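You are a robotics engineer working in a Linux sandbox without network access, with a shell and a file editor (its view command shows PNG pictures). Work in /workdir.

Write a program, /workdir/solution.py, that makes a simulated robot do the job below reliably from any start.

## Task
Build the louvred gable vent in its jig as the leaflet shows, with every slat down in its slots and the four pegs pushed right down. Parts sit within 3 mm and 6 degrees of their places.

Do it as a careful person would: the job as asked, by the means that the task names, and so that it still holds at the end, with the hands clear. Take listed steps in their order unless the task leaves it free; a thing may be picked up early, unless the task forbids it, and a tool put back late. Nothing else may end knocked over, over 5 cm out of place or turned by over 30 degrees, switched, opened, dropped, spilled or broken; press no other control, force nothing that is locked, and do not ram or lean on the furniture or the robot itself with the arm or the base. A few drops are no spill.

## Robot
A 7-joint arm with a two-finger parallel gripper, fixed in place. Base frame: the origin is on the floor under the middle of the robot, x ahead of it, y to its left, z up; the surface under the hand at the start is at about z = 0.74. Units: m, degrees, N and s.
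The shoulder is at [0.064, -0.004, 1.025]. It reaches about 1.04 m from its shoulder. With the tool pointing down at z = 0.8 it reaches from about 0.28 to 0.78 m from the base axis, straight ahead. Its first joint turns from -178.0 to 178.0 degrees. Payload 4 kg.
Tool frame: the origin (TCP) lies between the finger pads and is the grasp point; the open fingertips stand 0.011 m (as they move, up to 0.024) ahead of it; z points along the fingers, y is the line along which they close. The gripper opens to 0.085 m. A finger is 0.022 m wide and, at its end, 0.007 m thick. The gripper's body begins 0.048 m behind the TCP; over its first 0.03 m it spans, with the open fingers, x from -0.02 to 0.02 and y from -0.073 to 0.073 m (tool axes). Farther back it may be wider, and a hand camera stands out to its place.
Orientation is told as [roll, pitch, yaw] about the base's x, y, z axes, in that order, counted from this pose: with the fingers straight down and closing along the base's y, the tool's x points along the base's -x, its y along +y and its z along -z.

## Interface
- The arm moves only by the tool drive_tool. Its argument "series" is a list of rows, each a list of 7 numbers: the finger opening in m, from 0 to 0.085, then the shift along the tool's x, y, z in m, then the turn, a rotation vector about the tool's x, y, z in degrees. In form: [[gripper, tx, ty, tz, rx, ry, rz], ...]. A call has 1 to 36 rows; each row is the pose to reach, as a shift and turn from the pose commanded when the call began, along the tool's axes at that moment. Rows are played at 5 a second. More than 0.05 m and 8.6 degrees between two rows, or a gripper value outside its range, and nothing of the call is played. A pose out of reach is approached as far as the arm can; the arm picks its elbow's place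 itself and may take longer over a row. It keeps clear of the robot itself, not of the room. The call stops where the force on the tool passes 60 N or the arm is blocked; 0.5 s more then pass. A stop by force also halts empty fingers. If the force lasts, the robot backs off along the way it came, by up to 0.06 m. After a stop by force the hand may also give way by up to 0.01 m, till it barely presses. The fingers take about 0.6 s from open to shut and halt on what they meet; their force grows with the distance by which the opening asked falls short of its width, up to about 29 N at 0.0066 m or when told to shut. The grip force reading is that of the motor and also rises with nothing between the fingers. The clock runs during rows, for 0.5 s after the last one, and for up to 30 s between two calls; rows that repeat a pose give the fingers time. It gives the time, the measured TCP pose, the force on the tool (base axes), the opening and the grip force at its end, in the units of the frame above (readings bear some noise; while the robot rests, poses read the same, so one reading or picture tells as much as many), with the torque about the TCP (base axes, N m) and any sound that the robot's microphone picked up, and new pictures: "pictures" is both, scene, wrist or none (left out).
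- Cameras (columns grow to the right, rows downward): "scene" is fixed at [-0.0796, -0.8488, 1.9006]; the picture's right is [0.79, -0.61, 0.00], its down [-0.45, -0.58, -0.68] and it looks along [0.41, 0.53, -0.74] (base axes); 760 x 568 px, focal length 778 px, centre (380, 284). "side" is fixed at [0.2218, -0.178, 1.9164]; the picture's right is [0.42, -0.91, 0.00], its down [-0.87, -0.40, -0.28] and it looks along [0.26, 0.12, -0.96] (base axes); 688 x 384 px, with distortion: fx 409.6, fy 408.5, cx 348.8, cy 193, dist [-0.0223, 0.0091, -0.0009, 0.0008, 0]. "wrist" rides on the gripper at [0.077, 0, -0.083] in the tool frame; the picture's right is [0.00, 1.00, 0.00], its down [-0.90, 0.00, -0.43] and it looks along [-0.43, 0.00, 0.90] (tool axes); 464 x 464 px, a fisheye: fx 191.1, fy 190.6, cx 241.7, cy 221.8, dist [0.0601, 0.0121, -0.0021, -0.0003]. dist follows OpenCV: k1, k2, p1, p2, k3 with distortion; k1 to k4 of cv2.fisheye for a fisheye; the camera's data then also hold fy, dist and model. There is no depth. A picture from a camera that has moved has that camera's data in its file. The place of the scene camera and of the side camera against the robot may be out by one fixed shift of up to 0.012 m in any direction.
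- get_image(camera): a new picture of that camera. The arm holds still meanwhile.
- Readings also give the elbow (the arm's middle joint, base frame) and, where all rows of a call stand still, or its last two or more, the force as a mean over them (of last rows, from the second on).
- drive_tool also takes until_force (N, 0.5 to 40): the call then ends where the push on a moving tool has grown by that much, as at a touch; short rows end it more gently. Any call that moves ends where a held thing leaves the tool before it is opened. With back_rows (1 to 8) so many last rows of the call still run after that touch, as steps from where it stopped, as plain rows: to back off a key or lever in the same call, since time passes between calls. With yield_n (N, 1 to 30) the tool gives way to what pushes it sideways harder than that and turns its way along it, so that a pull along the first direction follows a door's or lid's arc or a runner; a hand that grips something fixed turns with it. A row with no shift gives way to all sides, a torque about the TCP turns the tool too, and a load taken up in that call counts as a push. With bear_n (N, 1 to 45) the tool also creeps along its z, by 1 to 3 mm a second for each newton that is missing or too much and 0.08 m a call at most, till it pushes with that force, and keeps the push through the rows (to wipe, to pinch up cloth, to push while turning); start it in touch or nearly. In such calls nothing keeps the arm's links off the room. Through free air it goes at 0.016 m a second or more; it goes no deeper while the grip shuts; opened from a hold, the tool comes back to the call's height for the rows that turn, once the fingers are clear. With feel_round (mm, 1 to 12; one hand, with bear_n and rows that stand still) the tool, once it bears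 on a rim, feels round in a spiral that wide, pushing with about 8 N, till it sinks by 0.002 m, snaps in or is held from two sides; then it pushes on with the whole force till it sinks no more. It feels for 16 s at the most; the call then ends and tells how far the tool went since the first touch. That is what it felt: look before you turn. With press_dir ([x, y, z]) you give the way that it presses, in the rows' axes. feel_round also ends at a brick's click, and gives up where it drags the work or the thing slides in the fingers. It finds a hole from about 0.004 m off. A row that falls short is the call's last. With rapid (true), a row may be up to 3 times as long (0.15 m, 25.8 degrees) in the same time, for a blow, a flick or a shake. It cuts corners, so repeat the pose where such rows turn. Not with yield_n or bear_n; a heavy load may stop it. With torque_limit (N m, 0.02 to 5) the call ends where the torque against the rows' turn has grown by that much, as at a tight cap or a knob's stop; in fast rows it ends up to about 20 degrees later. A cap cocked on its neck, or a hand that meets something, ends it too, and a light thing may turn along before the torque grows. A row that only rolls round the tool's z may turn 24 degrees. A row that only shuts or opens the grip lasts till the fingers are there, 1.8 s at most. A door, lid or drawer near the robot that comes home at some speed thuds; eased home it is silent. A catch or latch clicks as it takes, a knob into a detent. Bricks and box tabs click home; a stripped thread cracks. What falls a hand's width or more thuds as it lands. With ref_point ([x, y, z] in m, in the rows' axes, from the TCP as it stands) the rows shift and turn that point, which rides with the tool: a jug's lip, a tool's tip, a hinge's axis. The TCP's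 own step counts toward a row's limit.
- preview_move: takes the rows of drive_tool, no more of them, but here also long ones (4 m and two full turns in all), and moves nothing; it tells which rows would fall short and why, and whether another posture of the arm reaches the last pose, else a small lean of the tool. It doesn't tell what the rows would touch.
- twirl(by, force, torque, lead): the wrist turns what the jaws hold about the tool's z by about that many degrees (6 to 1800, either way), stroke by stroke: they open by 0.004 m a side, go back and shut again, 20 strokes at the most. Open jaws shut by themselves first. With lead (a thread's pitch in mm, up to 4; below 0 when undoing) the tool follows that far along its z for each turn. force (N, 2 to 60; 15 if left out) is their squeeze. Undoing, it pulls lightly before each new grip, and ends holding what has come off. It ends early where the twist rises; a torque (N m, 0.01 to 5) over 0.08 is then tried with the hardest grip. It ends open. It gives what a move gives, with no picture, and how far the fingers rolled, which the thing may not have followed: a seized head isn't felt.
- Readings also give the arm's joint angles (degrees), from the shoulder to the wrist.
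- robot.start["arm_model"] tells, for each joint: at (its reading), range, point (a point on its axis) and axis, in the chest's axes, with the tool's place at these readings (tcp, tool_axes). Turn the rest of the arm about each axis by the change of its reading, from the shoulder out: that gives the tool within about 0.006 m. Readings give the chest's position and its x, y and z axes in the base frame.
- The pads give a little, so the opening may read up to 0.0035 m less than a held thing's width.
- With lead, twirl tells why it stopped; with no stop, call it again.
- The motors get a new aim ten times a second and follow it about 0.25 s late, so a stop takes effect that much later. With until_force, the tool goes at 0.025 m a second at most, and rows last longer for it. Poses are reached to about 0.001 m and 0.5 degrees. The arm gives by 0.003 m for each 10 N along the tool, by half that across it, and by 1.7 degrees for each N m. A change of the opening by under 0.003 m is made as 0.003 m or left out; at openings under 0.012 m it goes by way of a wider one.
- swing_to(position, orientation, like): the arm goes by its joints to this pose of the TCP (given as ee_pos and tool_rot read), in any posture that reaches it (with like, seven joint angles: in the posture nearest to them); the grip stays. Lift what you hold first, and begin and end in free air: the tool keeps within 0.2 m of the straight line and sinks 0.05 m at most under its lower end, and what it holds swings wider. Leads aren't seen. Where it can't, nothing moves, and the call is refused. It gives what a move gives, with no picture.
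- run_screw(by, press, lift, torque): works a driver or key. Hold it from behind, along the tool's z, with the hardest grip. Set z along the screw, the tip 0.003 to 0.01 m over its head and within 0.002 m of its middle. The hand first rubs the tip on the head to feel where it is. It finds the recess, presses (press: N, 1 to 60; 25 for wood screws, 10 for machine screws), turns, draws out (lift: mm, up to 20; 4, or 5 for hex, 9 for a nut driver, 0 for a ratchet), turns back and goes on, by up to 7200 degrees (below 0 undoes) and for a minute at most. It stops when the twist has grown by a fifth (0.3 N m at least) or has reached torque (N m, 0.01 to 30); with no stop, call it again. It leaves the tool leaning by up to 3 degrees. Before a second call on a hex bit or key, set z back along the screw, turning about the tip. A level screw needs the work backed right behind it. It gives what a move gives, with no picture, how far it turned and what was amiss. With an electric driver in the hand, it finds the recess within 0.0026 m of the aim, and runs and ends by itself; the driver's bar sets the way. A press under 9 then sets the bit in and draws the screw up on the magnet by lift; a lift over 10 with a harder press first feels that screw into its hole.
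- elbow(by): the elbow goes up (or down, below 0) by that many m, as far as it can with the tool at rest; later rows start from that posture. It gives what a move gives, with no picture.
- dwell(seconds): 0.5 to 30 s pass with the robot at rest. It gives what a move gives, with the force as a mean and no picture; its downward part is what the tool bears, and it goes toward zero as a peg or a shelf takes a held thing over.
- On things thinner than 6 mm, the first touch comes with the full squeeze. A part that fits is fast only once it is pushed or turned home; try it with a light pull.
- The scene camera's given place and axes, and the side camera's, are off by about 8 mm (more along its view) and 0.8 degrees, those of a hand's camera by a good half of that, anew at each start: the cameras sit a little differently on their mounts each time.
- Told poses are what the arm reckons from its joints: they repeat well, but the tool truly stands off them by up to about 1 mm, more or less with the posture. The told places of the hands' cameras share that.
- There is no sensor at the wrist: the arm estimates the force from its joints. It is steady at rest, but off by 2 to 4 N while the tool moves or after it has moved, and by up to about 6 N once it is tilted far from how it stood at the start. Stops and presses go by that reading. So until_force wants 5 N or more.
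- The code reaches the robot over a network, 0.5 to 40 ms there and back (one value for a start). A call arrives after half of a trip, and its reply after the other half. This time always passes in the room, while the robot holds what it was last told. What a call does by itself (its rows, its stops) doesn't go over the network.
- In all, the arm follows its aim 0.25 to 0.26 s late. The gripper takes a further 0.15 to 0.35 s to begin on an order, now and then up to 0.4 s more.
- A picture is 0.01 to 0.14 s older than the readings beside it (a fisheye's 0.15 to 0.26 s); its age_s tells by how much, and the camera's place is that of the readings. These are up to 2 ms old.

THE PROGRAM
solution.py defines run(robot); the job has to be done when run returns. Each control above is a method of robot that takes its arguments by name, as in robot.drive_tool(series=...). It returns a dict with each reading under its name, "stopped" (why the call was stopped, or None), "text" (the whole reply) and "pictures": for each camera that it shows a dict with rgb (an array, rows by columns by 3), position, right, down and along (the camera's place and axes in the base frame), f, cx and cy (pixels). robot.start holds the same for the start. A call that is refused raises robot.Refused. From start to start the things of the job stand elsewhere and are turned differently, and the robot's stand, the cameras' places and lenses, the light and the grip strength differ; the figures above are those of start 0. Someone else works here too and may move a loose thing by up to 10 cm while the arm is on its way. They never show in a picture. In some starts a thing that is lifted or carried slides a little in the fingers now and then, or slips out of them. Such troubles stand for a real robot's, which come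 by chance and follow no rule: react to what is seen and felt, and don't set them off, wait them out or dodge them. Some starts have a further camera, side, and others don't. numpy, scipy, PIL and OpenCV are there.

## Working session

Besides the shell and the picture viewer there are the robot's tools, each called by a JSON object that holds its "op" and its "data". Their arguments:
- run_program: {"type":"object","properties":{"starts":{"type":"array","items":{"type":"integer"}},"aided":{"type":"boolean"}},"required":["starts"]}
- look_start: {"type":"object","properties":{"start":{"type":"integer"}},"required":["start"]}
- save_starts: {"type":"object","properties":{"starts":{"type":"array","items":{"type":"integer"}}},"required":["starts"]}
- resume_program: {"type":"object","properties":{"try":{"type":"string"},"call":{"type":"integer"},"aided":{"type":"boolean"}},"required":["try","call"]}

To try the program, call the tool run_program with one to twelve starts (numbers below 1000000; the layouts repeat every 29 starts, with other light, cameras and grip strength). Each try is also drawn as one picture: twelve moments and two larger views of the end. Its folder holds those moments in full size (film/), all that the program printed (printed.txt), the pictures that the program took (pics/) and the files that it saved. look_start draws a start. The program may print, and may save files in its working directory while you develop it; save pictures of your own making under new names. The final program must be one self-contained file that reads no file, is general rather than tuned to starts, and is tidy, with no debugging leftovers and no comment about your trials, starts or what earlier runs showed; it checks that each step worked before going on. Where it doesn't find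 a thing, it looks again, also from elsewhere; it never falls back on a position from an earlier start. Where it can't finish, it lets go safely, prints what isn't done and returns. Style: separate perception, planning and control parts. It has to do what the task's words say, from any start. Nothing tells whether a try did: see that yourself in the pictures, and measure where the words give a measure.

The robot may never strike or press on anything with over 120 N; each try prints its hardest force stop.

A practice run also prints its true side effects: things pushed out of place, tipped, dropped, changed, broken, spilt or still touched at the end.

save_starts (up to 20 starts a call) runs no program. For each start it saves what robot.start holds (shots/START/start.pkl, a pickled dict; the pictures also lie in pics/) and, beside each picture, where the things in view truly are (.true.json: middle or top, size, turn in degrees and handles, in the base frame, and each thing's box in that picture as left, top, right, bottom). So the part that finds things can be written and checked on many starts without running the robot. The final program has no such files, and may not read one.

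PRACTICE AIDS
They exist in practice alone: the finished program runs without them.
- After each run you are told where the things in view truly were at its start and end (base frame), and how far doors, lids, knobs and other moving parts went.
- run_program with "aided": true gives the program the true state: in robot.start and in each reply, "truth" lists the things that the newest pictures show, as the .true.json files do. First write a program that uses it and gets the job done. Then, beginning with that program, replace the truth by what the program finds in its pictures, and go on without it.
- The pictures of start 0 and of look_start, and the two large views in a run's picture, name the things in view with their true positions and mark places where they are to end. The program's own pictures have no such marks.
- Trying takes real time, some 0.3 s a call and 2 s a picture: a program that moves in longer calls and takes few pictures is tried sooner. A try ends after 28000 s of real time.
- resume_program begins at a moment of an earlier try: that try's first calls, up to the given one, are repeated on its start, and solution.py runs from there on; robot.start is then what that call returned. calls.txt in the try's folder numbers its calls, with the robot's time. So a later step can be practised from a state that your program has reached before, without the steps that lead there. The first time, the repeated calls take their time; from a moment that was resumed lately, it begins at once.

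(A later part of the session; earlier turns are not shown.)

```bash
cd /workdir; cat src/30_planning.py src/35_plans.py
```

```text
# ----------------------------------------------------------------------------------------------
# Planning
# ----------------------------------------------------------------------------------------------

WIDE = 0.085            # the widest opening
RELEASE = 0.007         # how much the fingers open to let go of a part


class Kinematics:
    """The arm's joints and poses, for postures with the elbow straight up."""

    def __init__(self, start):
        model, chest = start["arm_model"], np.array(start["chest position"])
        self.at, self.limits = np.array(model["at"]), np.array(model["range"])
        self.points, self.axes = np.array(model["point"]) + chest, unit(np.array(model["axis"]))
        self.tool = pose_from_axes(np.array(model["tcp"]) + chest, *model["tool_axes"])
        links = self.links(np.zeros(7))
        upright = np.array([apply(link, point) for link, point in zip(links, self.points)])
        self.upright_tool = links[-1] @ self.tool
        self.shoulder = np.array([*upright[0, :2], upright[1, 2]])
        self.upper_arm, self.forearm = upright[3, 2] - upright[1, 2], upright[5, 2] - upright[3, 2]
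        self.hand, self.offset = self.upright_tool[2, 3] - upright[5, 2], upright[5, 1] - upright[0, 1]

    def links(self, joints):
        motions = [turn_about(axis * change, point)
                   for axis, point, change in zip(self.axes, self.points, joints - self.at)]
        return list(itertools.accumulate(motions, np.matmul))

    def pose(self, joints):
        return self.links(joints)[-1] @ self.tool

    def joints(self, pose):
        """The joint angles for a tool pose, or None if it isn't well within reach."""
        wrist = apply(pose, -self.hand * Z) - self.shoulder
        out = np.sqrt(max(wrist[0] ** 2 + wrist[1] ** 2 - self.offset ** 2, 1e-6))
        bend = (out ** 2 + wrist[2] ** 2 - self.upper_arm ** 2 - self.forearm ** 2) / (2 * self.upper_arm * self.forearm)
        if abs(bend) >= 1:
            return None
        elbow = np.arccos(bend)
        swing = heading(wrist) - heading((out, self.offset))
        lean = np.degrees(np.arctan2(out, wrist[2])
                          - np.arctan2(self.forearm * np.sin(elbow), self.upper_arm + self.forearm * bend))
        rest = inverse(turn(swing * Z) @ turn((lean + np.degrees(elbow)) * Y)) @ pose @ inverse(self.upright_tool)
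        fifth, sixth, seventh = Rotation.from_matrix(rest[:3, :3]).as_euler("ZYZ", degrees=True)
        joints = np.array([swing, lean, 0, np.degrees(elbow), -fifth, sixth, -seventh])
        room = np.minimum(joints - self.limits[:, 0], self.limits[:, 1] - joints)
        return joints if (room > (5, 5, 0, 3, 45, 5, 8)).all() and joints[3] > 15 and sixth > 10 else None

    def strain(self, pose):
        """How awkward a pose is for the arm: 0 if easy, infinite if out of reach."""
        joints = self.joints(pose)
        if joints is None:
            return np.inf
        return max(0, 30 - joints[3]) / 20 + max(0, 25 - joints[5]) / 15 + max(0, abs(joints[6]) - 140) / 25


def hand_at(pose, opening):
    return Body(hand_shape(round(opening, 3)), pose)


def raised(pose, by):
    return shift(z=by) @ pose


def route(kinematics, start, goal, opening, load, obstacles, margin=0.02):
    """Tool poses that lead up from the start, over everything, and down to the goal; or None."""
    def movers(pose):
        return [hand_at(pose, opening)] + ([Body(load.shape, pose @ load.pose)] if load else [])

    def room(pose):
        return min(min(clearance(body, obstacles, margin), body.lowest - TABLE_Z) for body in movers(pose))

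    def lifted(pose, height):
        """The pose lifted to a height, and drawn in towards the arm as far as that needs."""
        inward = unit((kinematics.shoulder - pose[:3, 3]) * [1, 1, 0])
        rise = max(0.0, height - min(body.lowest for body in movers(pose)))
        for pull in np.arange(0, rise / 2 + 0.011, 0.005):
            joints = kinematics.joints(shift(*pull * inward + rise * Z) @ pose)
            if joints is not None:
                return joints
        return None

    for height in TABLE_Z + np.array([0.115, 0.15, 0.19, 0.24, 0.3, 0.1, 0.085, 0.07]):
        first, last = lifted(start, height), lifted(goal, height)
        if first is None or last is None:
            continue
        count = 2 + int(np.max(np.abs(last - first) / [2.5, 2.5, 5, 4, 6, 6, 6]))
        poses = [kinematics.pose(joints) for joints in np.linspace(first, last, count)]
        if all(room(pose) > margin - 1e-6 for pose in poses):
            return [pose for pose in poses if min(distance_between(pose, end) + angle_between(pose, end) * MM
                                                  for end in (start, goal)) > 0.004] + [goal]
    return None


def fingers_at(point, pitch, opening, corner=0.0):
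    """The tool pose with the fingertips at a point, or with their lower corner there.

    The fingers close along y. The camera is towards x, and they point that way by the pitch.
    """
    return shift(*point) @ turn(-pitch * Y) @ turn(180 * X) @ shift(corner * (pitch > 0), 0, -fingertip(opening))


def viewpoint(position, bearing, pitch=0.0):
    """The tool pose that puts the camera at a position, on the side of the tool given by a bearing."""
    attitude = turn(bearing * Z) @ turn(-pitch * Y) @ turn(180 * X)
    return shift(*position) @ attitude @ shift(*-CAMERA_MOUNT[:3, 3])


class Seat:
    """Where a part belongs: midway between two anchors on bodies that are already in the jig."""

    def __init__(self, label, shape, anchors, lips=(), secure=16, up=Z):
        self.label, self.shape, self.anchors, self.up = label, shape, anchors, up
        self.lips = np.multiply(lips, MM)       # how far out the part is where it may catch
        self.secure = secure * MM               # how far out it may be let go
        self.travel = max(self.lips, default=0.0)

    @property
    def pose(self):
        first, second = (apply(body.pose, np.multiply(point, MM)) for body, point in self.anchors)
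        along = unit(second - first)
        across = unit(np.cross(self.up, along))
        return pose_from_axes((first + second) / 2, along, across, np.cross(along, across))

    def backed_out(self, pose, by):
        return shift(*by * self.up) @ pose


class Parking(Seat):
    """A seat for a part that is to rest as a body rests, on the table or in its holder."""

    def __init__(self, body):
        lips = [(body.holder.highest - body.lowest) / MM] if body.holder else []
        super().__init__("parking place", body.shape, (), lips)
        self.body = body

    @property
    def pose(self):
        return self.body.pose


def seats(bench):
    """The seats in the leaflet's order; each is worked out once the parts before it are in."""
    jig, back = bench.jig, bench.seated[0]
    yield Seat("front jamb", FRONT_JAMB, [(jig, (x, -JAMB_Y, BOARD + 25)) for x in (-164, 164)], [13.7], 3.5)
    front = bench.seated[-1]
    for number, x in enumerate(SLOT_XS, 1):
        anchors = [(jamb, x * X + 1.5 * SLOT_UP) for jamb in (front, back)]
        yield Seat(f"slat {number}", SLAT, anchors, [62], 45, jig.pose[:3, :3] @ SLOT_UP)
    for number, x in enumerate((RAIL_X, -RAIL_X), 1):
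        yield Seat(f"rail {number}", RAIL, [(jamb, x * X) for jamb in (front, back)], [50, 25], 3.5)
    rails = bench.seated[-1], bench.seated[-2]
    for number, y in enumerate((JAMB_Y, -JAMB_Y), 1):
        yield Seat(f"cover strip {number}", STRIP, [(rail, (y, 0, 32.5)) for rail in rails])
    for number, (strip, x) in enumerate(itertools.product(bench.seated[-2:], (RAIL_X, -RAIL_X)), 1):
        yield Seat(f"peg {number}", PEG, [(strip, (x + step, 0, -15)) for step in (-1, 1)], [60], 45)


# Ways to hold each part: the attitude in which it rests, the best pitch of the tool, depths of the
# fingertips below its top and offsets along it (mm, the best first).
GRIPS = {FRONT_JAMB: [(attitude, 15, (22,), (0, 20, -20, -40)) for attitude in (UPRIGHT, turn(180 * Z))],
         RAIL: [(UPRIGHT, 10, (20, 16), (0, -20, 20, -40))],
         STRIP: [(UPRIGHT, 5, (13.5,), (0, 30, -30, -60))],
         SLAT: [(UPRIGHT, 0, (20, 16), (0, -20, -40)), (ON_SIDE, 0, (7,), (0, -20, 20))],
         PEG: [(UPRIGHT, 0, (17.5,), (0,)), (TIP_AHEAD, 50, (11,), (-25,))]}
HALF_TURNS = [UPRIGHT] + [turn(180 * axis) for axis in (Z, X, Y)]
SYMMETRIES = {FRONT_JAMB: HALF_TURNS[:1], RAIL: HALF_TURNS[:2], STRIP: HALF_TURNS, SLAT: HALF_TURNS,
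              PEG: [turn(angle * Z) for angle in range(0, 360, 15)]}

Hold = collections.namedtuple("Hold", "cost pose width attitude")
Grasp = collections.namedtuple("Grasp", "cost hold taken opening seated short")


@functools.lru_cache(maxsize=None)
def holds(shape):
    """Tool poses in a part's frame by which it can be held, the best first."""
    found = []
    for attitude, best_pitch, depths, offsets in GRIPS[shape]:
        _, width, height = np.ptp(apply(attitude, shape.corners), axis=0)
        for pitch, depth, along in itertools.product(range(0, 61, 5), depths, offsets):
            tips = (along * MM, 0, height / 2 - depth * MM + 0.0115 * np.sin(np.radians(pitch)))
            cost = abs(pitch - best_pitch) / 25 + abs(along - offsets[0]) / 40 + (depths[0] - depth) / 6
            if abs(pitch - best_pitch) <= 45:
                found.append(Hold(cost, inverse(attitude) @ fingers_at(tips, pitch, width), width, attitude))
    return sorted(found, key=lambda hold: hold.cost)


def way_out(pose, up):
    """The way along which open fingers come off a part: upwards, but square to their closing."""
    free = up - (up @ pose[:3, 1]) * pose[:3, 1]
    return unit(free) if np.linalg.norm(free) > 0.5 else -pose[:3, 2]


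def pose_cost(kinematics, pose, opening, obstacles, *ways):
    """How awkward and how tight it is for the hand to be at a pose, and to go some ways from it."""
    poses = [pose] + [shift(*share * way) @ pose for way in ways for share in (1, 0.3)]
    strain = max(kinematics.strain(pose) for pose in poses) if pose[2, 2] < -0.4 else np.inf
    if strain == np.inf or hand_at(pose, opening).lowest < TABLE_Z + 0.0005:
        return np.inf
    room = min(clearance(hand_at(pose, opening), obstacles, 0.006) for pose in poses)
    return strain + (0.006 - room) / 0.003 if room > 0.001 else np.inf


def cheapest(options, cost):
    """The cheapest of (extra cost, option) pairs, as (whole cost, option)."""
    best = np.inf, None
    for extra, option in sorted(options, key=lambda pair: pair[0]):
        if extra < best[0]:
            best = min(best, (extra + cost(*option), option), key=lambda pair: pair[0])
    return best


def plan_grasp(kinematics, part, seat, obstacles):
    """The best grasp that serves both to take a part and to seat it; or None."""
    def taking(spin, opening):
        pose = part.pose @ spin @ hold.pose
        return pose_cost(kinematics, pose, opening, obstacles, 0.05 * way_out(pose, Z))

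    def seating(spin, short):
        pose = seat.backed_out(goal @ spin @ hold.pose, short)
        return pose_cost(kinematics, pose, hold.width + RELEASE, obstacles,
                         (seat.travel + 0.025 - short) * seat.up, 0.04 * way_out(pose, seat.up))

    best, goal, spins = None, seat.pose, SYMMETRIES[part.shape]
    shorts = [short for short in (0, 0.01, 0.02, 0.03, 0.042) if short == 0 or short < seat.secure > 0.03]
    for hold in holds(part.shape):
        if best and hold.cost >= best.cost:
            break
        facing_up = [spin for spin in spins if (part.pose @ spin @ inverse(hold.attitude))[2, 2] > 0.6]
        take, taken = cheapest([((0.01 - slack) * 100, (spin, hold.width + 2 * slack))
                                for spin in facing_up for slack in (0.01, 0.007, 0.004)], taking)
        if take < np.inf:
            put, seated = cheapest([(short * 50, (spin, short)) for spin in spins for short in shorts], seating)
            if hold.cost + take + put < (best.cost if best else np.inf):
                best = Grasp(hold.cost + take + put, hold, *taken, *seated)
    return best


def plan_choice(kinematics, bench, seat):
    """The part to take for a seat, with its grasp; or None. A part that has gone astray comes first."""
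    plans = [(part, plan_grasp(kinematics, part, seat, bench.bodies(part))) for part in bench.parts(seat.shape)]
    return min((plan for plan in plans if plan[1]), key=lambda plan: (not plan[0].astray, plan[1].cost), default=None)


def plan_press(kinematics, seat, obstacles, tool):
    """The tool pose, turned little from a given one, with shut fingertips on a seated part; or None."""
    tops = [seat.pose @ spin @ fingers_at(seat.shape.high * Z, pitch, 0.0, 0.01)
            for spin in SYMMETRIES[seat.shape] for pitch in range(0, 46, 5)]
    options = [(angle_between(top, tool) / 60 + (1 + top[:3, 2] @ seat.up) * 10, (top,))
               for top in tops if top[:3, 2] @ seat.up < 0]
    cost, option = cheapest(options, lambda top: pose_cost(kinematics, top, 0.0, obstacles, 0.06 * seat.up))
    return option[0] if cost < np.inf else None


def plan_rake(kinematics, part, seat, obstacles):
    """Tool poses that draw a flat part sideways into reach with the open fingers; or None."""
    outward = part.pose[:3, 1] * np.sign(part.pose[:3, 1] @ (part.centre - kinematics.shoulder))
    frame = on_table(*part.centre[:2], heading(outward))
    for pull in np.arange(0.02, 0.22, 0.025) if part.highest < TABLE_Z + 0.02 else ():
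        drawn = Body(part.shape, shift(*-pull * outward) @ part.pose)
        if clearance(drawn, obstacles) < 0.03:
            return None
        if plan_grasp(kinematics, drawn, seat, obstacles):
            for pitch in (25, 35, 45, 55):
                beyond = part.shape.high[1] + 0.008 + 0.012 * np.tan(np.radians(pitch))
                start = frame @ fingers_at((beyond, 0, 0.003), pitch, WIDE, 0.0115)
                poses = [start, shift(*-(pull + 0.028) * outward) @ start]
                if all(pose_cost(kinematics, pose, WIDE, obstacles, 0.05 * Z) < 0.5 for pose in poses):
                    return poses
    return None


def plan_clearing(kinematics, bench, seat):
    """A part to park elsewhere, since it is in the way or lies awkwardly, its grasp and the place; or None."""
    for part, frame in itertools.product(bench.parts(RAIL) + bench.parts(STRIP), bench.vacated):
        parked, = placed([resting(part.shape)], frame)
        after = copy.copy(bench)
        after.loose = [parked if body is part else body for body in bench.loose]
        if clearance(parked, bench.bodies(part)) > 0.015 and plan_choice(kinematics, after, seat):
            grasp = plan_grasp(kinematics, part, Parking(parked), bench.bodies(part))
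            if grasp:
                return part, grasp, Parking(parked)
    return None


def plan_view(kinematics, position, bearing=None):
    """An easy tool pose with the camera near a position, leaning outwards as far as needed; or None."""
    outward = unit((position - kinematics.shoulder) * [1, 1, 0])
    options = []
    for pitch, back, swing in itertools.product((0, 10, 20, 30), (0, 0.04, 0.08, 0.14, -0.05), (0, -20, 20, -45, 45)):
        facing = swing + (heading(outward) if bearing is None else bearing)
        pose = viewpoint(position - back * outward, facing, pitch)
        options.append((2 * kinematics.strain(pose) + pitch / 30 + abs(back) / 0.05 + abs(swing) / 30, pose))
    cost, pose = min(options, key=lambda option: option[0])
    return pose if cost < np.inf else None


def wiggle(seat, goal, start, end, reach=0.0012):
    """Tool poses that work a part inwards from one depth to another, shaking it to all sides."""
    frame, poses = seat.pose, []
    spin = 0 if seat.shape is PEG else 0.7 * np.degrees(reach / seat.shape.high[0])
    for row, share in enumerate(np.linspace(0, 1, 34)):
        size = min(1, 3 * share, 8 * (1 - share))
        x, y, angle = size * np.sin(row * np.array([0.55, 0.95, 0.7]))
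        offset = frame @ shift(reach * x, reach * y) @ turn(spin * angle * Z) @ inverse(frame)
        poses.append(seat.backed_out(offset @ goal, start + share * (end - start)))
    return poses
```

```bash
cd /workdir; cat src/40_control.py src/50_job.py
```

```text
# ----------------------------------------------------------------------------------------------
# Control
# ----------------------------------------------------------------------------------------------

class Trouble(Exception):
    """A step didn't work out."""


class Slipped(Trouble):
    """The held part has left the fingers."""


class Arm:
    """Moves the tool through poses in the base frame, and takes pictures."""

    def __init__(self, robot):
        self.robot, self.kinematics, self.eye = robot, Kinematics(robot.start), Eye()
        self.reading = robot.start
        self.aim = self.pose        # the commanded pose, from which rows count
        self.grip = min(WIDE, self.reading["opening"])
        self.holding = 0.0          # the width of what is held

    @property
    def pose(self):
        return tool_pose(self.reading)

    @property
    def opening(self):
        return self.reading["opening"]

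    def play(self, poses, touching=False, **options):
        """Plays poses as rows of one call; tells whether all of them were reached."""
        start, length = self.aim, distance_between(self.aim, poses[-1])
        steps = [inverse(start) @ pose for pose in poses]
        rows = [[float(v) for v in (self.grip, *step[:3, 3], *rotation_vector(step))] for step in steps]
        self.reading = self.robot.drive_tool(series=rows, **options)
        miss = (poses[-1] - self.pose)[:3, 3]
        arrived = not self.reading["stopped"] and (touching or np.linalg.norm(miss) < 0.004 + length / 50)
        if not arrived:
            way = [blend(a, b, share) for a, b in zip([start] + poses, poses) for share in np.linspace(0, 1, 11)]
            nearest = min(way, key=lambda pose: distance_between(pose, self.pose))
            self.aim = nearest if distance_between(nearest, self.pose) < 0.003 else self.pose
        elif touching or length < 0.001:
            self.aim = poses[-1]
        else:       # after a short move a miss is mostly scatter, after a long one it is drift
            self.aim = shift(*miss * 0.6 / (1 + (length / 0.08) ** 2)) @ self.pose
        if self.opening < self.holding - 0.0035:
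            self.holding = 0.0
            raise Slipped("it slipped out of the fingers")
        return arrived

    def follow(self, poses, step=0.035, swing=7.0, **options):
        """Goes through poses in straight lines, at most a step and a swing in each row."""
        rows, last = [], self.aim
        for pose in poses:
            count = 1 + int(max(distance_between(last, pose) / step, angle_between(last, pose) / swing))
            rows += [blend(last, pose, (k + 1) / count) for k in range(count)]
            last = pose
        while rows:
            part = list(itertools.takewhile(lambda pose: angle_between(self.aim, pose) < 150, rows[:36]))
            rows = rows[len(part):]
            if not self.play(part, **options):
                return False
        return True

    def swing(self, pose):
        """Goes to a pose by the joints, into the posture with the elbow up."""
        self.reading = self.robot.swing_to(position=[float(v) for v in pose[:3, 3]],
                                           orientation=[float(v) for v in tool_angles(pose)],
                                           like=[float(v) for v in self.kinematics.joints(pose)])
        self.aim = self.pose

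        if abs(opening - self.grip) > 0.001:
            self.grip, self.holding = opening, 0.0
            self.play([self.aim] * 3)

    def look(self):
        """A view from where the arm stands, once it is at rest."""
        self.play([self.aim], pictures="wrist")
        return View(self.reading["pictures"]["wrist"], self.opening, self.eye)


class Scout:
    """Takes the hand over the table, and keeps the bench up to date from what its camera sees."""

    # Places of the camera in the jig's frame: (x, y, z, bearing) for the jig, (x, y) for the kit.
    JIG_SPOTS = ((0.1, -0.03, 0.27, 0), (0, -0.06, 0.3, 90), (-0.1, -0.03, 0.27, 180),
                 (-0.13, 0, 0.21, 165), (0, 0.03, 0.21, 90), (0.13, 0, 0.21, 15))
    KIT_SPOTS = (((0.3, -0.1), (0.55, -0.05), (0.33, 0.08), (0, -0.2), (-0.3, -0.12), (-0.3, 0.08), (-0.5, 0.03)),
                 ((-0.5, -0.15), (-0.4, 0), (-0.15, -0.2), (0.15, -0.2), (0.42, 0), (0.5, -0.2), (0.55, 0.1)))

    def __init__(self, arm, bench):
        self.arm, self.bench = arm, bench
        self.fresh = []     # bodies that the last look around has borne out

    def travel(self, goal, load=None):
        arm = self.arm
        poses = route(arm.kinematics, arm.aim, goal, arm.opening, load, self.bench.bodies())
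        if poses is None:
            raise Trouble("there is no free way for the arm")
        if not arm.follow(poses):
            raise Trouble("the arm was stopped on its way")

    def view_from(self, position, bearing=None):
        """A list with the view from about a position; empty if the arm can't get there."""
        pose = plan_view(self.arm.kinematics, np.asarray(position), bearing)
        if pose is None or clearance(hand_at(pose, WIDE), self.bench.bodies()) < 0.02:
            return []
        self.travel(pose)
        self.arm.set_grip(WIDE)
        return [self.arm.look()]

    def survey_jig(self):
        """Looks round the arm till it finds the jig; gives the views taken."""
        arm, views = self.arm, []
        axis = arm.kinematics.shoulder * [1, 1, 0]
        for azimuth in (25, -25, 75, -75, 125, -125, -50, 0, 50):
            position = axis + apply(turn(azimuth * Z), (0.56, 0, TABLE_Z + 0.43))
            if not views:
                arm.swing(viewpoint(position, azimuth))
            views += self.view_from(position)
            arm.eye.balance(views)
            frame = find_jig(views[-2:], axis + apply(turn(azimuth * Z), 0.3 * X), 0.75) if len(views) > 1 else None
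            if frame is not None:
                close = [view for *spot, bearing in self.JIG_SPOTS
                         for view in self.view_from(apply(frame, spot), heading(frame[:3, 0]) + bearing)]
                if self.bench.find_jig(views, close, frame, arm.eye):
                    return views + close
        raise Trouble("the jig is not to be seen")

    def survey_kit(self, views):
        """Looks all over the table for what is missing."""
        jig = self.bench.jig
        for spots in self.KIT_SPOTS:
            views = views + [view for spot in spots for view in self.view_from(apply(jig.pose, (*spot, 0.3)))]
            if self.bench.search(views, jig.centre, 0.8):
                break

    def look_around(self, middle):
        """Checks the things about a place, and looks for any that have gone."""
        views = [view for x, y in ((0.08, 0), (0, 0.08), (-0.08, 0), (0, -0.08))
                 for view in self.view_from((middle[0] + x, middle[1] + y, TABLE_Z + 0.24))]
        self.bench.review(views, middle)
        if not self.bench.search(views, middle, 0.35):
            self.survey_kit(views)
        self.fresh = self.bench.near(middle)

    def confirm(self, views, body):
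        if not self.bench.confirm(views, body) and body not in self.fresh:
            raise Trouble("it is not where it was")

    def inspect(self, part, bearing=None):
        """Makes sure from above that a part, or its holder, still is in its place; gives the views."""
        views = self.view_from((*part.centre[:2], part.highest + 0.17), bearing)
        self.confirm(views, part.holder or part)
        return views


class Builder:
    """Surveys the table, then takes the parts one by one and seats them."""

    def __init__(self, robot):
        self.arm, self.bench = Arm(robot), Bench()
        self.scout, self.kinematics = Scout(self.arm, self.bench), self.arm.kinematics
        self.held = self.origin = self.grasp = None     # the part in the hand, as it lay, and how it is held
        self.doubt = None                               # a place about which things may have moved
        self.step = "finding the kit"

    def build(self):
        self.scout.survey_kit(self.scout.survey_jig())
        for seat in seats(self.bench):
            self.step = seat.label
            self.install(seat)

    def install(self, seat):
        """Brings a part into a seat; after a trouble it takes stock and tries again."""
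        reason, self.scout.fresh = "no part can be taken for it", []
        for _ in range(7):
            try:
                self.take_stock()
                choice = plan_choice(self.kinematics, self.bench, seat)
                if choice is None:
                    self.make_way(seat)
                    continue
                self.take(*choice, seat)
                self.put(seat, self.grasp.seated, self.grasp.short)
                return self.check(seat)
            except Trouble as trouble:
                reason = str(trouble)
        raise Trouble(reason)

    def take_stock(self):
        """Empties the hand, and finds out where things are after a trouble."""
        if self.held and self.arm.holding:
            self.park(Parking(self.origin))
        if self.held:
            self.doubt = (self.arm.pose @ self.held.pose)[:3, 3]
            self.bench.stray(self.origin, False)
            self.held = None
        if self.doubt is not None:
            self.scout.look_around(self.doubt)
            self.doubt = None

    def make_way(self, seat):
        """Draws a part into reach, or moves another out of its way, or else has the table searched."""
        bench = self.bench
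        for part in bench.parts(seat.shape):
            poses = plan_rake(self.kinematics, part, seat, bench.bodies(part))
            if poses:
                return self.rake(part, *poses)
        clearing = plan_clearing(self.kinematics, bench, seat)
        if clearing:
            self.take(*clearing)
            self.park(clearing[-1], self.grasp.seated)
        else:
            self.doubt = (bench.parts(seat.shape) + [bench.jig])[0].centre

    def rake(self, part, start, end):
        arm = self.arm
        self.doubt, before = part.centre, part.centre.copy()
        self.scout.inspect(part)
        start, end = (shift(*part.centre - before) @ pose for pose in (start, end))
        self.scout.travel(raised(start, 0.04))
        if arm.follow([start], step=0.005, until_force=8):
            self.doubt = part.centre + (end - start)[:3, 3] / 2
            arm.follow([end], step=0.005, until_force=15)
        arm.follow([raised(blend(arm.aim, start, 0.05), 0.03)], step=0.01)

    def take(self, part, grasp, seat):
        """Takes a part and lifts it off."""
        arm, bench, hold = self.arm, self.bench, grasp.hold

        def grip_pose():
            return part.pose @ grasp.taken @ hold.pose

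        self.doubt = part.centre
        views = self.scout.inspect(part, heading(grip_pose()[:3, 0]))
        away = way_out(grip_pose(), Z)
        arm.set_grip(grasp.opening)
        self.scout.travel(shift(*0.04 * away) @ grip_pose())
        self.scout.confirm(views + [arm.look()], part)
        arm.follow([shift(*0.03 * away) @ grip_pose(), grip_pose()], step=0.005, until_force=8)
        if distance_between(arm.pose, grip_pose()) < 0.003:
            arm.set_grip(0.0)
        if not -0.004 < arm.opening - hold.width < 0.002:
            arm.set_grip(grasp.opening)
            arm.follow([shift(*0.04 * away) @ arm.aim], step=0.01)
            raise Trouble("the fingers missed it")
        view = arm.look()
        bench.pick(part)
        part.pose = part.pose @ grasp.taken
        self.held, self.origin, self.grasp, self.doubt = in_hand(view, part, hold.pose, bench.bodies()), part, grasp, None
        arm.holding = arm.opening
        lift = (seat.travel + 0.01) * seat.up if distance_between(part.pose, seat.pose) < 0.03 else 0.03 * Z
        if not arm.follow([shift(*lift) @ arm.aim], step=0.01, until_force=20):
            raise Trouble("it is stuck")

    def aim(self, seat, spin):
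        """Looks at the held part and its seat; gives the told tool pose that puts it there."""
        view = self.arm.look()
        if self.held.shape not in SMALL:
            locate_held(view, self.held, self.bench.bodies())
        self.bench.sight(view, self.held, PINCHED)
        return seat.pose @ spin @ inverse(self.held.pose) @ inverse(view.slack)

    def put(self, seat, spin, short):
        """Puts the held part in a seat, lets go, and draws the hand off."""
        arm = self.arm
        goal = seat.pose @ spin @ inverse(self.held.pose)
        self.scout.travel(seat.backed_out(goal, seat.travel + 0.025), self.held)
        goal = self.aim(seat, spin)
        for _ in range(4):
            arm.follow([seat.backed_out(goal, seat.travel + (0.016 if seat.shape in SMALL else 0.008))], step=0.01)
            goal = self.aim(seat, spin)
            try:
                if self.insert(seat, goal, short) < seat.secure:
                    break
            except Slipped:     # it may have dropped into its seat; the check will tell
                break
        else:
            arm.follow([seat.backed_out(goal, seat.travel + 0.025)], step=0.01)
            raise Trouble("it doesn't go in")
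        arm.set_grip(self.grasp.hold.width + RELEASE)
        self.held = None
        arm.follow([shift(*0.04 * way_out(arm.aim, seat.up)) @ arm.aim], step=0.01)

    def park(self, parking, spin=UPRIGHT):
        self.put(parking, spin, 0.0)
        self.bench.loose.append(parking.body)

    def insert(self, seat, goal, short):
        """Works the held part in, as far as it goes or till it is short by some way; tells how far out it is."""
        arm = self.arm

        def height():
            return float((arm.pose - goal)[:3, 3] @ seat.up)

        def work_in(start):
            arm.play(wiggle(seat, goal, start, start - 0.004), touching=True)
            return height() < start - 0.0015

        for lip in seat.lips:
            if height() > lip - 0.002:
                free = arm.follow([seat.backed_out(goal, lip - 0.001)], step=0.003, until_force=8, touching=True)
                if not work_in((lip if free else height()) - 0.001):
                    return height()
        for _ in range(3):
            arm.follow([seat.backed_out(goal, short or -0.012)], step=0.0025, until_force=10, touching=True)
            if height() < max(short + 0.002, min(seat.secure, 0.016)) or not work_in(height() - 0.001):
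                break
        return height()

    def press(self, seat):
        """Pushes a part home with the shut fingertips; tells how far it then stands out."""
        arm = self.arm
        top = plan_press(self.kinematics, seat, self.bench.bodies(), arm.aim)
        if top is None:
            raise Trouble("it can't be pushed home")
        arm.set_grip(0.0)
        self.scout.travel(seat.backed_out(top, seat.secure + 0.005))
        for force in (22 if seat.shape is PEG else 10, 35):
            arm.follow([seat.backed_out(top, -0.015)], step=0.002, until_force=force, touching=True)
            height = float((arm.pose - top)[:3, 3] @ seat.up)
            arm.follow([seat.backed_out(top, max(height, 0) + 0.02)], step=0.01)
            if height < 0.002:
                break
        return height

    def check(self, seat):
        """Makes sure that the part just put in is home: by touch if it is small, else by sight."""
        part = Body(seat.shape, seat.pose, LEANING)
        if seat.shape in SMALL:
            part.pose = seat.backed_out(seat.pose, self.press(seat))
            there = (part.pose - seat.pose)[:3, 3] @ seat.up > -0.004
        else:
            there = self.bench.sight(self.arm.look(), part, RELEASED) > 0.6
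        if there and distance_between(part.pose, seat.pose) < 0.0025 and angle_between(part.pose, seat.pose) < 1.5:
            self.bench.seated.append(Body(seat.shape, seat.pose))
            return
        self.doubt = part.centre
        self.bench.stray(part, there)
        raise Trouble("it doesn't sit in its place")

    def stand_clear(self):
        """Puts back whatever is in the hand, and lifts the hand off the work."""
        arm = self.arm
        with contextlib.suppress(Trouble):
            if arm.holding:
                self.park(Parking(self.origin))
        with contextlib.suppress(Trouble):
            if arm.holding:
                arm.follow([raised(arm.aim, TABLE_Z - arm.aim[2, 3])], step=0.005, until_force=8, touching=True)
                arm.set_grip(self.grasp.hold.width + RELEASE)
        arm.follow([raised(arm.aim, 0.1)])


def run(robot):
    builder = Builder(robot)
    try:
        builder.build()
    except (Trouble, robot.Refused) as trouble:
        print(f"Not done: {builder.step} and all steps after it, because {trouble}.")
    builder.stand_clear()
```

```bash
cd /workdir/dev; cat t32.py; cat falls.py; cat build.py; ls; cat x_dev.py x_fall.py x_falls.py 2>/dev/null || ls ../src
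```

```text
from falls import *
import time
from multiprocessing import Pool
class EdgeField:
    """How far each pixel of a view is from an edge that no known body accounts for, by direction."""
    def __init__(self, view, known):
        smooth = cv2.GaussianBlur(view.rgb, (0, 0), 0.8)
        dx, dy = (cv2.Sobel(smooth, cv2.CV_32F, *order) for order in ((1, 0), (0, 1)))
        rows, columns = np.nonzero(cv2.Canny(smooth, LO, 2*LO, L2gradient=True) & view.area)
        angles = np.angle(np.sum((dx + 1j * dy) ** 2, axis=-1))[rows, columns]
        seen = [Sighting(view, body, known, 0.6) for body in known]
        pixels, normals = (np.vstack([getattr(s, key) for s in seen]) for key in ("pixels", "normals"))
        def keys(x, y, doubled): return np.column_stack([x, y, 3 * np.cos(doubled), 3 * np.sin(doubled)])
        strange = cKDTree(keys(*pixels.T, 2 * np.arctan2(normals[:, 1], normals[:, 0]))).query(keys(columns, rows, angles))[0] > 2.6
        self.view, self.distances = view, np.ones((12, *view.area.shape), np.float32)
        for k, layer in enumerate(self.distances):
            along = strange & (np.cos(angles - k * np.pi / 6) < -0.8)
            layer[rows[along], columns[along]] = 0
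            layer[:] = cv2.distanceTransform(layer.astype(np.uint8), cv2.DIST_L2, 3)
    def hits(self, shape, poses, tolerance):
        view, spins, places = self.view, poses[:, :3, :3], poses[:, :3, 3]
        eyes = np.einsum("nji,nj->ni", spins, view.camera[:3, 3] - places)
        if len(shape.lathe):
            heights = np.repeat(np.linspace(-0.04, 0.04, 6), 2)
            radii = np.interp(heights, *shape.lathe.T) * np.tile([-1, 1], 6)
            points = heights[:, None] * Z + radii[:, None] * unit(np.cross(Z, eyes))[:, None]
            front = unit(eyes * [1, 1, 0])
            tangents = np.zeros_like(points) + Z; weights = np.ones(points.shape[:2])
            ends = np.stack([0.0425 * Z - 0.0055 * front * np.sign(eyes[:, 2:]), -0.0425 * Z + 0.003 * front * np.sign(eyes[:, 2:])], 1)
            points = np.concatenate([points, ends], 1); tangents = np.concatenate([tangents, np.repeat(np.cross(Z, front)[:, None], 2, 1)], 1)
            weights = np.concatenate([weights, 2 * np.ones((len(poses), 2))], 1)
        else:
            rows = shape.marks
            points, tangents = rows[None, :, :3], rows[None, :, 3:6]
            rays = unit(eyes[:, None] - points)
            weights = np.maximum(np.sum(rays * rows[:, 6:9], -1), np.sum(rays * rows[:, 9:12], -1)) > 0.1
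            weights = weights * np.where(np.maximum(spins[:, 2] @ rows[:, 6:9].T, spins[:, 2] @ rows[:, 9:12].T) > 0.5, 1, 0.4)
        points = points @ spins.transpose(0, 2, 1) + places[:, None]
        pixels = view.pixels(points)
        steps = view.pixels(points + MM * tangents @ spins.transpose(0, 2, 1)) - pixels
        layers = np.round(np.arctan2(steps[..., 1], steps[..., 0]) * 12 / np.pi).astype(int) % 12
        x, y = np.moveaxis(np.clip(np.round(pixels).astype(int), 0, np.array(view.area.shape[::-1]) - 1), -1, 0)
        weights = weights * view.area[y, x] * np.minimum(1, np.linalg.norm(steps, axis=-1))
        return np.stack([np.sum(weights / (1 + (self.distances[layers, y, x] / tolerance) ** 2), axis=1), weights.sum(axis=1)])
def marks(shape, n=48):
    rows = shape.samples; chosen=[0]; key=np.hstack([rows[:,:3],0.02*np.abs(rows[:,3:6])]); d=np.linalg.norm(key-key[0],axis=1)
    for _ in range(n-1):
        k=int(d.argmax()); chosen.append(k); d=np.minimum(d,np.linalg.norm(key-key[k],axis=1))
    return rows[chosen]
for s in (SLAT,RAIL,STRIP,FRONT_JAMB): s.marks=marks(s)
LO=12
def scatter(rng, shape, last, count, spread):
    peg = shape is PEG
    tilts = rng.normal(size=(count, 2)) * (rng.random((count, 1)) < 0.6)
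    yaw = np.where(rng.random(count) < (1 if peg else 0.2), rng.uniform(-180, 180, count), heading(last[:3, 0]) + rng.normal(0, 14, count))
    pitch = tilts[:, 0] * 12 + (90 * (rng.random(count) < 0.85) if peg else 0)
    roll = 0 * yaw if peg else tilts[:, 1] * 25 + rng.choice([0, 90, -90], count)
    poses = np.tile(np.eye(4), (count, 1, 1))
    poses[:, :3, :3] = Rotation.from_euler("ZYX", np.column_stack([yaw, pitch, roll]), degrees=True).as_matrix()
    poses[:, :2, 3] = last[:2, 3] + rng.normal(0, spread, (count, 2))
    poses[:, 2, 3] = TABLE_Z + np.abs(poses[:, 2, :3]) @ shape.high + np.maximum(rng.normal(0, 0.035, count), 0)
    return poses
def rough_poses(views, shape, last, others, count=120000, spread=0.06):
    rng = np.random.default_rng(0)
    fields = [EdgeField(view, others) for view in views]
    def score(poses, tolerance):
        out=[]
        for batch in np.array_split(poses, 1 + len(poses) // 1000):
            found, sought = sum(field.hits(shape, batch, tolerance) for field in fields)
            out.append(found / (sought + 0.3*len(shape.marks if shape is not PEG else range(30))) * (batch[:, 2, 3] - np.abs(batch[:, 2, :3]) @ shape.high > TABLE_Z - 0.005))
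        return np.concatenate(out)
    poses = scatter(rng, shape, last, count, spread)
    poses = poses[tinted(views, shape, poses)]
    turns = np.minimum(np.degrees(1 / np.hypot(np.roll(shape.high, 1), np.roll(shape.high, 2))), 1500)
    for keep, size in ((1500, 4), (600, 3), (250, 2), (100, 1.3), (50, 1)):
        scores = score(poses, size)
        best = np.argsort(-scores)[:keep]; poses, scores = poses[best], scores[best]
        for _ in range(30):
            steps = rng.normal(size=(len(poses), 6)) * size * MM * (rng.random((len(poses), 6)) < 0.5)
            motions = np.tile(np.eye(4), (len(poses), 1, 1))
            motions[:, :3, :3] = Rotation.from_rotvec(steps[:, 3:] * turns, degrees=True).as_matrix()
            motions[:, :3, 3] = steps[:, :3] * np.where(shape.size == shape.size.max(), 3, 1)
            tried = poses @ motions; new = score(tried, size); better = new > scores
            poses[better], scores[better] = tried[better], new[better]
    distinct = []
    for k in np.argsort(-scores):
        if all(distance_between(poses[k], p) > 0.005 or abs(abs(poses[k][:3,np.argmin(shape.size) if shape is not PEG else 2] @ p[:3,np.argmin(shape.size) if shape is not PEG else 2])) < 0.97 for p,_ in distinct): distinct.append((poses[k], scores[k]))
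    return distinct[:6]
def tinted(views, shape, poses):
    axis = np.argmax(shape.size); points = poses[:, None, :3, 3] + np.array([-0.7, 0, 0.7])[:, None] * shape.high[axis] * poses[:, None, :3, axis]
    wrong = 0
    for view in views:
        level = cv2.dilate(np.maximum(view.colours[shape.colour], 1 - view.area), np.ones((5, 5), np.uint8))
        x, y = np.moveaxis(np.clip(np.round(view.pixels(points)).astype(int), 0, np.array(view.area.shape[::-1]) - 1), -1, 0)
        wrong = wrong + (1 - level[y, x]).sum(axis=1)
    return wrong < 0.4 * len(views)
def find_fallen(views, shape, last, others):
    found=[]
    for pose, s in rough_poses(views, shape, last, others):
        for spin in {SLAT: HALF_TURNS[:1], STRIP: HALF_TURNS[:1], FRONT_JAMB: HALF_TURNS}.get(shape, HALF_TURNS[::2]):
            c, b = settle(views, [Body(shape, spin, LEANING)], pose, others); found.append((c, b, s))
    return sorted(found, key=lambda r: -r[0])
def one(run):
    out=[]; extra=[]; ims=[]
    for r in falls(None,run):
        VB=[load(r['run'],k) for k in r['views']]; views=[v for v,_ in VB]; shape=SH[r['shape']]; others=[b for b in VB[0][1] if not b.held]
        # refit known things, and leave out those that have been knocked away
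        for e in list(extra):
            f=Body(e.shape,e.pose); o=[b for b in others+extra if b is not e]; fit(views,[Unknown(f,RELEASED)],[f],o,(3,2,1.5,1))
            if edge_support(views,f,o)>0.6: e.pose=f.pose
        others=others+extra; t0=time.process_time(); F=find_fallen(views,shape,r['last'],others); dt=time.process_time()-t0
        c,b,s=F[0]; b=b[0]
        T=[t for t in r['truth'] if t['name']==NAMES[r['shape']] and all(np.linalg.norm(o.centre-t['centre'])>0.006 for o in others if o.shape is shape)]
        t=min(T,key=lambda t:np.linalg.norm(b.centre-t['centre'])) if T else None
        err=np.linalg.norm(b.centre-t['centre'])*1000 if t else -1; tilt=np.degrees(np.arccos(np.clip(b.pose[2,2],-1,1)))
        second=max([x[0] for x in F if distance_between(x[1][0].pose,b.pose)>0.004 or x[1][0].pose[:3,2]@b.pose[:3,2]<0.9]+[0])
        out.append(f"{r['id']} {r['shape'][:5]:5s} c{c:.2f} 2nd {second:.2f} s{s:.2f} err {err:.1f} tilt {tilt:.0f}/{t and t.get('tilt')} {dt:.0f}s"+(' <<<<' if not 0<=err<3 else ''))
        if 0<=err<3: extra.append(b)
        r['found']=b.pose if 0<=err<3 else None; r['others']=[(o.shape.name,o.pose) for o in others]
        pickle.dump({k:r[k] for k in ('id','shape','found','others','run','views','origin')},open(f"/workdir/dev/found/{r['id'].replace('/','_')}.pkl",'wb'))
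    return out
if __name__=='__main__':
    cv2.setNumThreads(1)
    with Pool(2) as p:
        for o in p.imap(one,[f'015_start{s}' for s in (sys.argv[1:] or (100,101,102,103,104,105,107,108,109,110))]): print('\n'.join(o),flush=True)
from viz import *
import glob,sys
NAMES={'front jamb':'front jamb','slat':'louvre slat','rail':'notched rail','cover strip':'cover strip','peg':'tall peg'}
def falls(shape=None,pat='015*'):
    out=[]
    for f in sorted(glob.glob(f'/workdir/runs/{pat}/fall*.pkl')):
        r=pickle.load(open(f,'rb')); r['run']=f.split('/')[3]; r['id']=r['run'][-3:]+'/'+f[-7:-4]
        if shape in (None,r['shape']) and r['views']: out.append(r)
    return out
if __name__=='__main__':
    ims=[]
    for r in [r for s in sys.argv[1:] for r in falls(s)]:
        v,B=load(r['run'],r['views'][-1]); best=None
        for k in r['views']:
            v,B=load(r['run'],k); u=v.pixels(np.array([*r['last'][:2,3],0.76])); d=np.linalg.norm(u-[240,170])
            if best is None or d<best[0]: best=(d,v,u)
        _,v,u=best; x=int(np.clip(u[0]-130,0,204)); y=int(np.clip(u[1]-130,0,76))
        im=cv2.resize(v.rgb[y:y+260,x:x+260,::-1],None,fx=1.25,fy=1.25); cv2.putText(im,r['id'],(3,18),0,0.6,(0,255,255),2); ims.append(im)
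    save(ims,6)
import glob,sys
def source(): return ''.join(open(f).read() for f in sorted(glob.glob('/workdir/src/*.py'))).rstrip()+'\n'
if __name__=='__main__':
    s=source(); open('/workdir/dev/sol.py','w').write(s)
    extra=''.join('\n\n'+open(f'/workdir/dev/{n}.py').read() for n in sys.argv[1:])
    open('/workdir/solution.py','w').write(s+extra)
__pycache__
build.py
cal19.pkl
cal3.pkl
cal7.pkl
cam0.py
falls.py
found
geo.py
kin.py
mont.py
plan.py
show.py
sol.py
src_v1
sv.py
t1.py
t10.py
t11.py
t12.py
t13.py
t14.py
t15.py
t16.py
t17.py
t2.py
t20.py
t21.py
t22.py
t23.py
t24.py
t25.py
t26.py
t27.py
t28.py
t29.py
t3.py
t30.py
t31.py
t32.py
t4.py
t5.py
t6.py
t7.py
t8.py
t9.py
tr.py
viz.py
x_base.py
x_dev.py
x_fall.py
x_falls.py
x_land.py
x_look.py
x_peg.py
x_survey.py
import pickle, traceback, time
np.set_printoptions(suppress=True, precision=2, linewidth=200)
_log = open('notes.txt', 'w'); _calls = [0]; _views = []; _last = {}
def pp(T): return f'[{T[0,3]*1000:.1f} {T[1,3]*1000:.1f} {T[2,3]*1000:.1f} h{heading(T[:3,0]):.2f} t{np.degrees(np.arccos(np.clip(T[2,2],-1,1))):.2f}]'
def pv(T): return '[%.1f %.1f %.1f | %.2f %.2f %.2f]' % (*T[:3,3]*1000, *rotation_vector(T))
def note(*a):
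    print(f'c{_calls[0]} v{len(_views)-1}', *[('%.3g' % x if isinstance(x, (float, np.floating)) else x) for x in a], file=_log, flush=True)
class Spy:
    def __init__(self, robot): self.robot, self.start, self.Refused, self.f = robot, robot.start, robot.Refused, open('trace.txt', 'w')
    def __getattr__(self, name):
        def call(**k):
            r = getattr(self.robot, name)(**k); _calls[0] += 1
            print(_calls[0], name, {a: (np.round(b[-1], 4).tolist(), len(b)) if a == 'series' else b for a, b in k.items()}, '->', r['text'].replace('\n', '; ')[:900], file=self.f, flush=True)
            return r
        return call
def wrap(owner, name):
    def deco(f):
        old = globals()[name] if owner is None else getattr(owner, name)
        new = lambda *a, **k: f(old, *a, **k)
        if owner is None: globals()[name] = new
        else: setattr(owner, name, new)
    return deco
_builder = []
@wrap(Arm, 'look')
def _(old, self):
    v = old(self); b = _builder[0]
    rec = dict(pic=self.reading['pictures']['wrist'], opening=self.opening, eye=self.eye.pose, cast=self.eye.cast, call=_calls[0], truth=self.reading.get('truth'),
               bodies=[(x.shape.name, x.pose, x.held) for x in b.bench.bodies() + ([b.held] if b.held else [])])
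    pickle.dump(rec, open(f'view{len(_views):03d}.pkl', 'wb')); _views.append(0)
    return v
@wrap(Builder, '__init__')
def _(old, self, robot): old(self, Spy(robot)); _builder.append(self)
@wrap(None, 'edge_support')
def _(old, *a, **k): _last['s'] = old(*a, **k); return _last['s']
@wrap(Trouble, '__init__')
def _(old, self, *a): old(self, *a); note('TROUBLE', *a, '|', _builder[0].arm.reading.get('stopped'))
@wrap(Bench, 'find_jig')
def _(old, self, views, close, frame, eye):
    r = old(self, views, close, frame, eye); note('jig', r, r and pp(self.jig.pose), r and credit(close, [self.jig, self.seated[0]], []), (eye.pose - CAMERA_MOUNT)[:3, 3] / MM); return r
@wrap(Bench, 'confirm')
def _(old, self, views, body):
    p = body.pose; r = old(self, views, body); note('  confirm', body.shape.name, len(views), _last['s'], pv(inverse(p) @ body.pose) if r else 'NO'); return r
@wrap(None, 'find_group')
def _(old, views, group, *a):
    r = old(views, group, *a); note('  find_group', group[0].shape.name, len(group), r[0], r[1] and pp(r[1][0].pose)); return r
@wrap(None, 'find_part')
def _(old, views, part, *a):
    r = old(views, part, *a)
    if part.pose[0, 3]: note('  find_part', part.shape.name, r[0], r[1] and pp(r[1][0].pose), 'last', pp(part.pose))
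    return r
@wrap(Builder, 'take')
def _(old, self, part, g, seat):
    note(seat.label, part.shape.name, pp(part.pose), 'cost', g.cost, 'hold', pv(g.hold.pose), g.opening, g.short); old(self, part, g, seat)
    note('  held', self.arm.opening, pv(g.hold.pose @ self.held.pose))
@wrap(Builder, 'rake')
def _(old, self, part, a, b): note('RAKE', pp(part.pose), pp(a), pp(b)); old(self, part, a, b)
@wrap(Builder, 'aim')
def _(old, self, seat, spin):
    p = self.held.pose; r = old(self, seat, spin); note('  aim', _last['s'], pv(inverse(p) @ self.held.pose)); return r
@wrap(Builder, 'insert')
def _(old, self, *a): r = old(self, *a); note('  down', r / MM, self.arm.reading['force']); return r
@wrap(Builder, 'press')
def _(old, self, *a): r = old(self, *a); note('  pressed', r / MM); return r
@wrap(Bench, 'sight')
def _(old, self, view, part, spread):
    p = part.pose; r = old(self, view, part, spread)
    if not part.held: note('  seated', r, pv(inverse(p) @ part.pose))
    return r
@wrap(None, 'run')
def _(old, robot):
    try: old(robot)
    except Exception: note(traceback.format_exc()); print(traceback.format_exc().splitlines()[-1])
    import resource; note('end', _builder[0].arm.reading['clock'], time.process_time(), 'MB', resource.getrusage(resource.RUSAGE_SELF).ru_maxrss // 1024)
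# practice only: lets parts fall on their way, and records where they land
_drop = {'row': None}
_rng = [None]
@wrap(Arm, 'play')
def _(old, self, poses, touching=False, **options):
    k = _drop['row']
    if k is None or options or not self.holding or len(poses) < 2:
        return old(self, poses, touching, **options)
    _drop['row'] = None
    k = min(k, len(poses) - 1); start = self.aim
    rows = []
    for i, pose in enumerate(poses[:k + 1]):
        step = inverse(start) @ pose
        rows.append([float(v) for v in (self.grip if i < k - 2 else min(WIDE, self.holding + 0.005), *step[:3, 3], *rotation_vector(step))])
    self.reading = self.robot.drive_tool(series=rows); self.aim = self.pose; self.holding = 0.0
    old(self, [self.aim] * 3); note('DROPPED at row', k, pp(self.pose))
    raise Slipped('dropped for practice')
@wrap(Builder, '__init__')
def _(old, self, robot):
    old(self, robot); _rng[0] = np.random.default_rng(int(abs(robot.start['pictures']['scene']['rgb'].astype(int).sum())))
def _arm_drop(): _drop['row'] = int(min(18, 3 + _rng[0].exponential(4)))
@wrap(Builder, 'build')
def _(old, self):
    self.scout.survey_kit(self.scout.survey_jig()); b = self.bench
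    for seat in seats(b):
        if seat.label in ('front jamb', 'slat 1', 'slat 4', 'rail 1', 'rail 2', 'cover strip 1', 'peg 1', 'peg 2'):
            try:
                c = plan_choice(self.kinematics, b, seat)
                if c:
                    self.take(*c, seat); _arm_drop(); self.put(seat, self.grasp.seated, self.grasp.short)
            except Slipped:
                middle = (self.arm.pose @ self.held.pose)[:3, 3]; held = self.held; self.held = None; last = self.arm.pose @ held.pose
                k = len(_views); seen = {}
                for x, y in ((0.08, 0), (0, 0.08), (-0.08, 0), (0, -0.08)):
                    self.scout.view_from((middle[0] + x, middle[1] + y, TABLE_Z + 0.24))
                self.arm.play([self.arm.aim], pictures='both')
                pickle.dump(dict(shape=held.shape.name, last=last, origin=self.origin.pose, views=list(range(k, len(_views))), truth=self.arm.reading.get('truth'), scene=self.arm.reading['pictures']['scene']['rgb']), open(f'fall{k:03d}.pkl', 'wb'))
            except Trouble: pass
        b.seated.append(Body(seat.shape, seat.pose)); b.seated[-1].fake = True
@wrap(Bench, 'bodies')
def _(old, self, *w): return [x for x in old(self, *w) if not getattr(x, 'fake', False)]
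```

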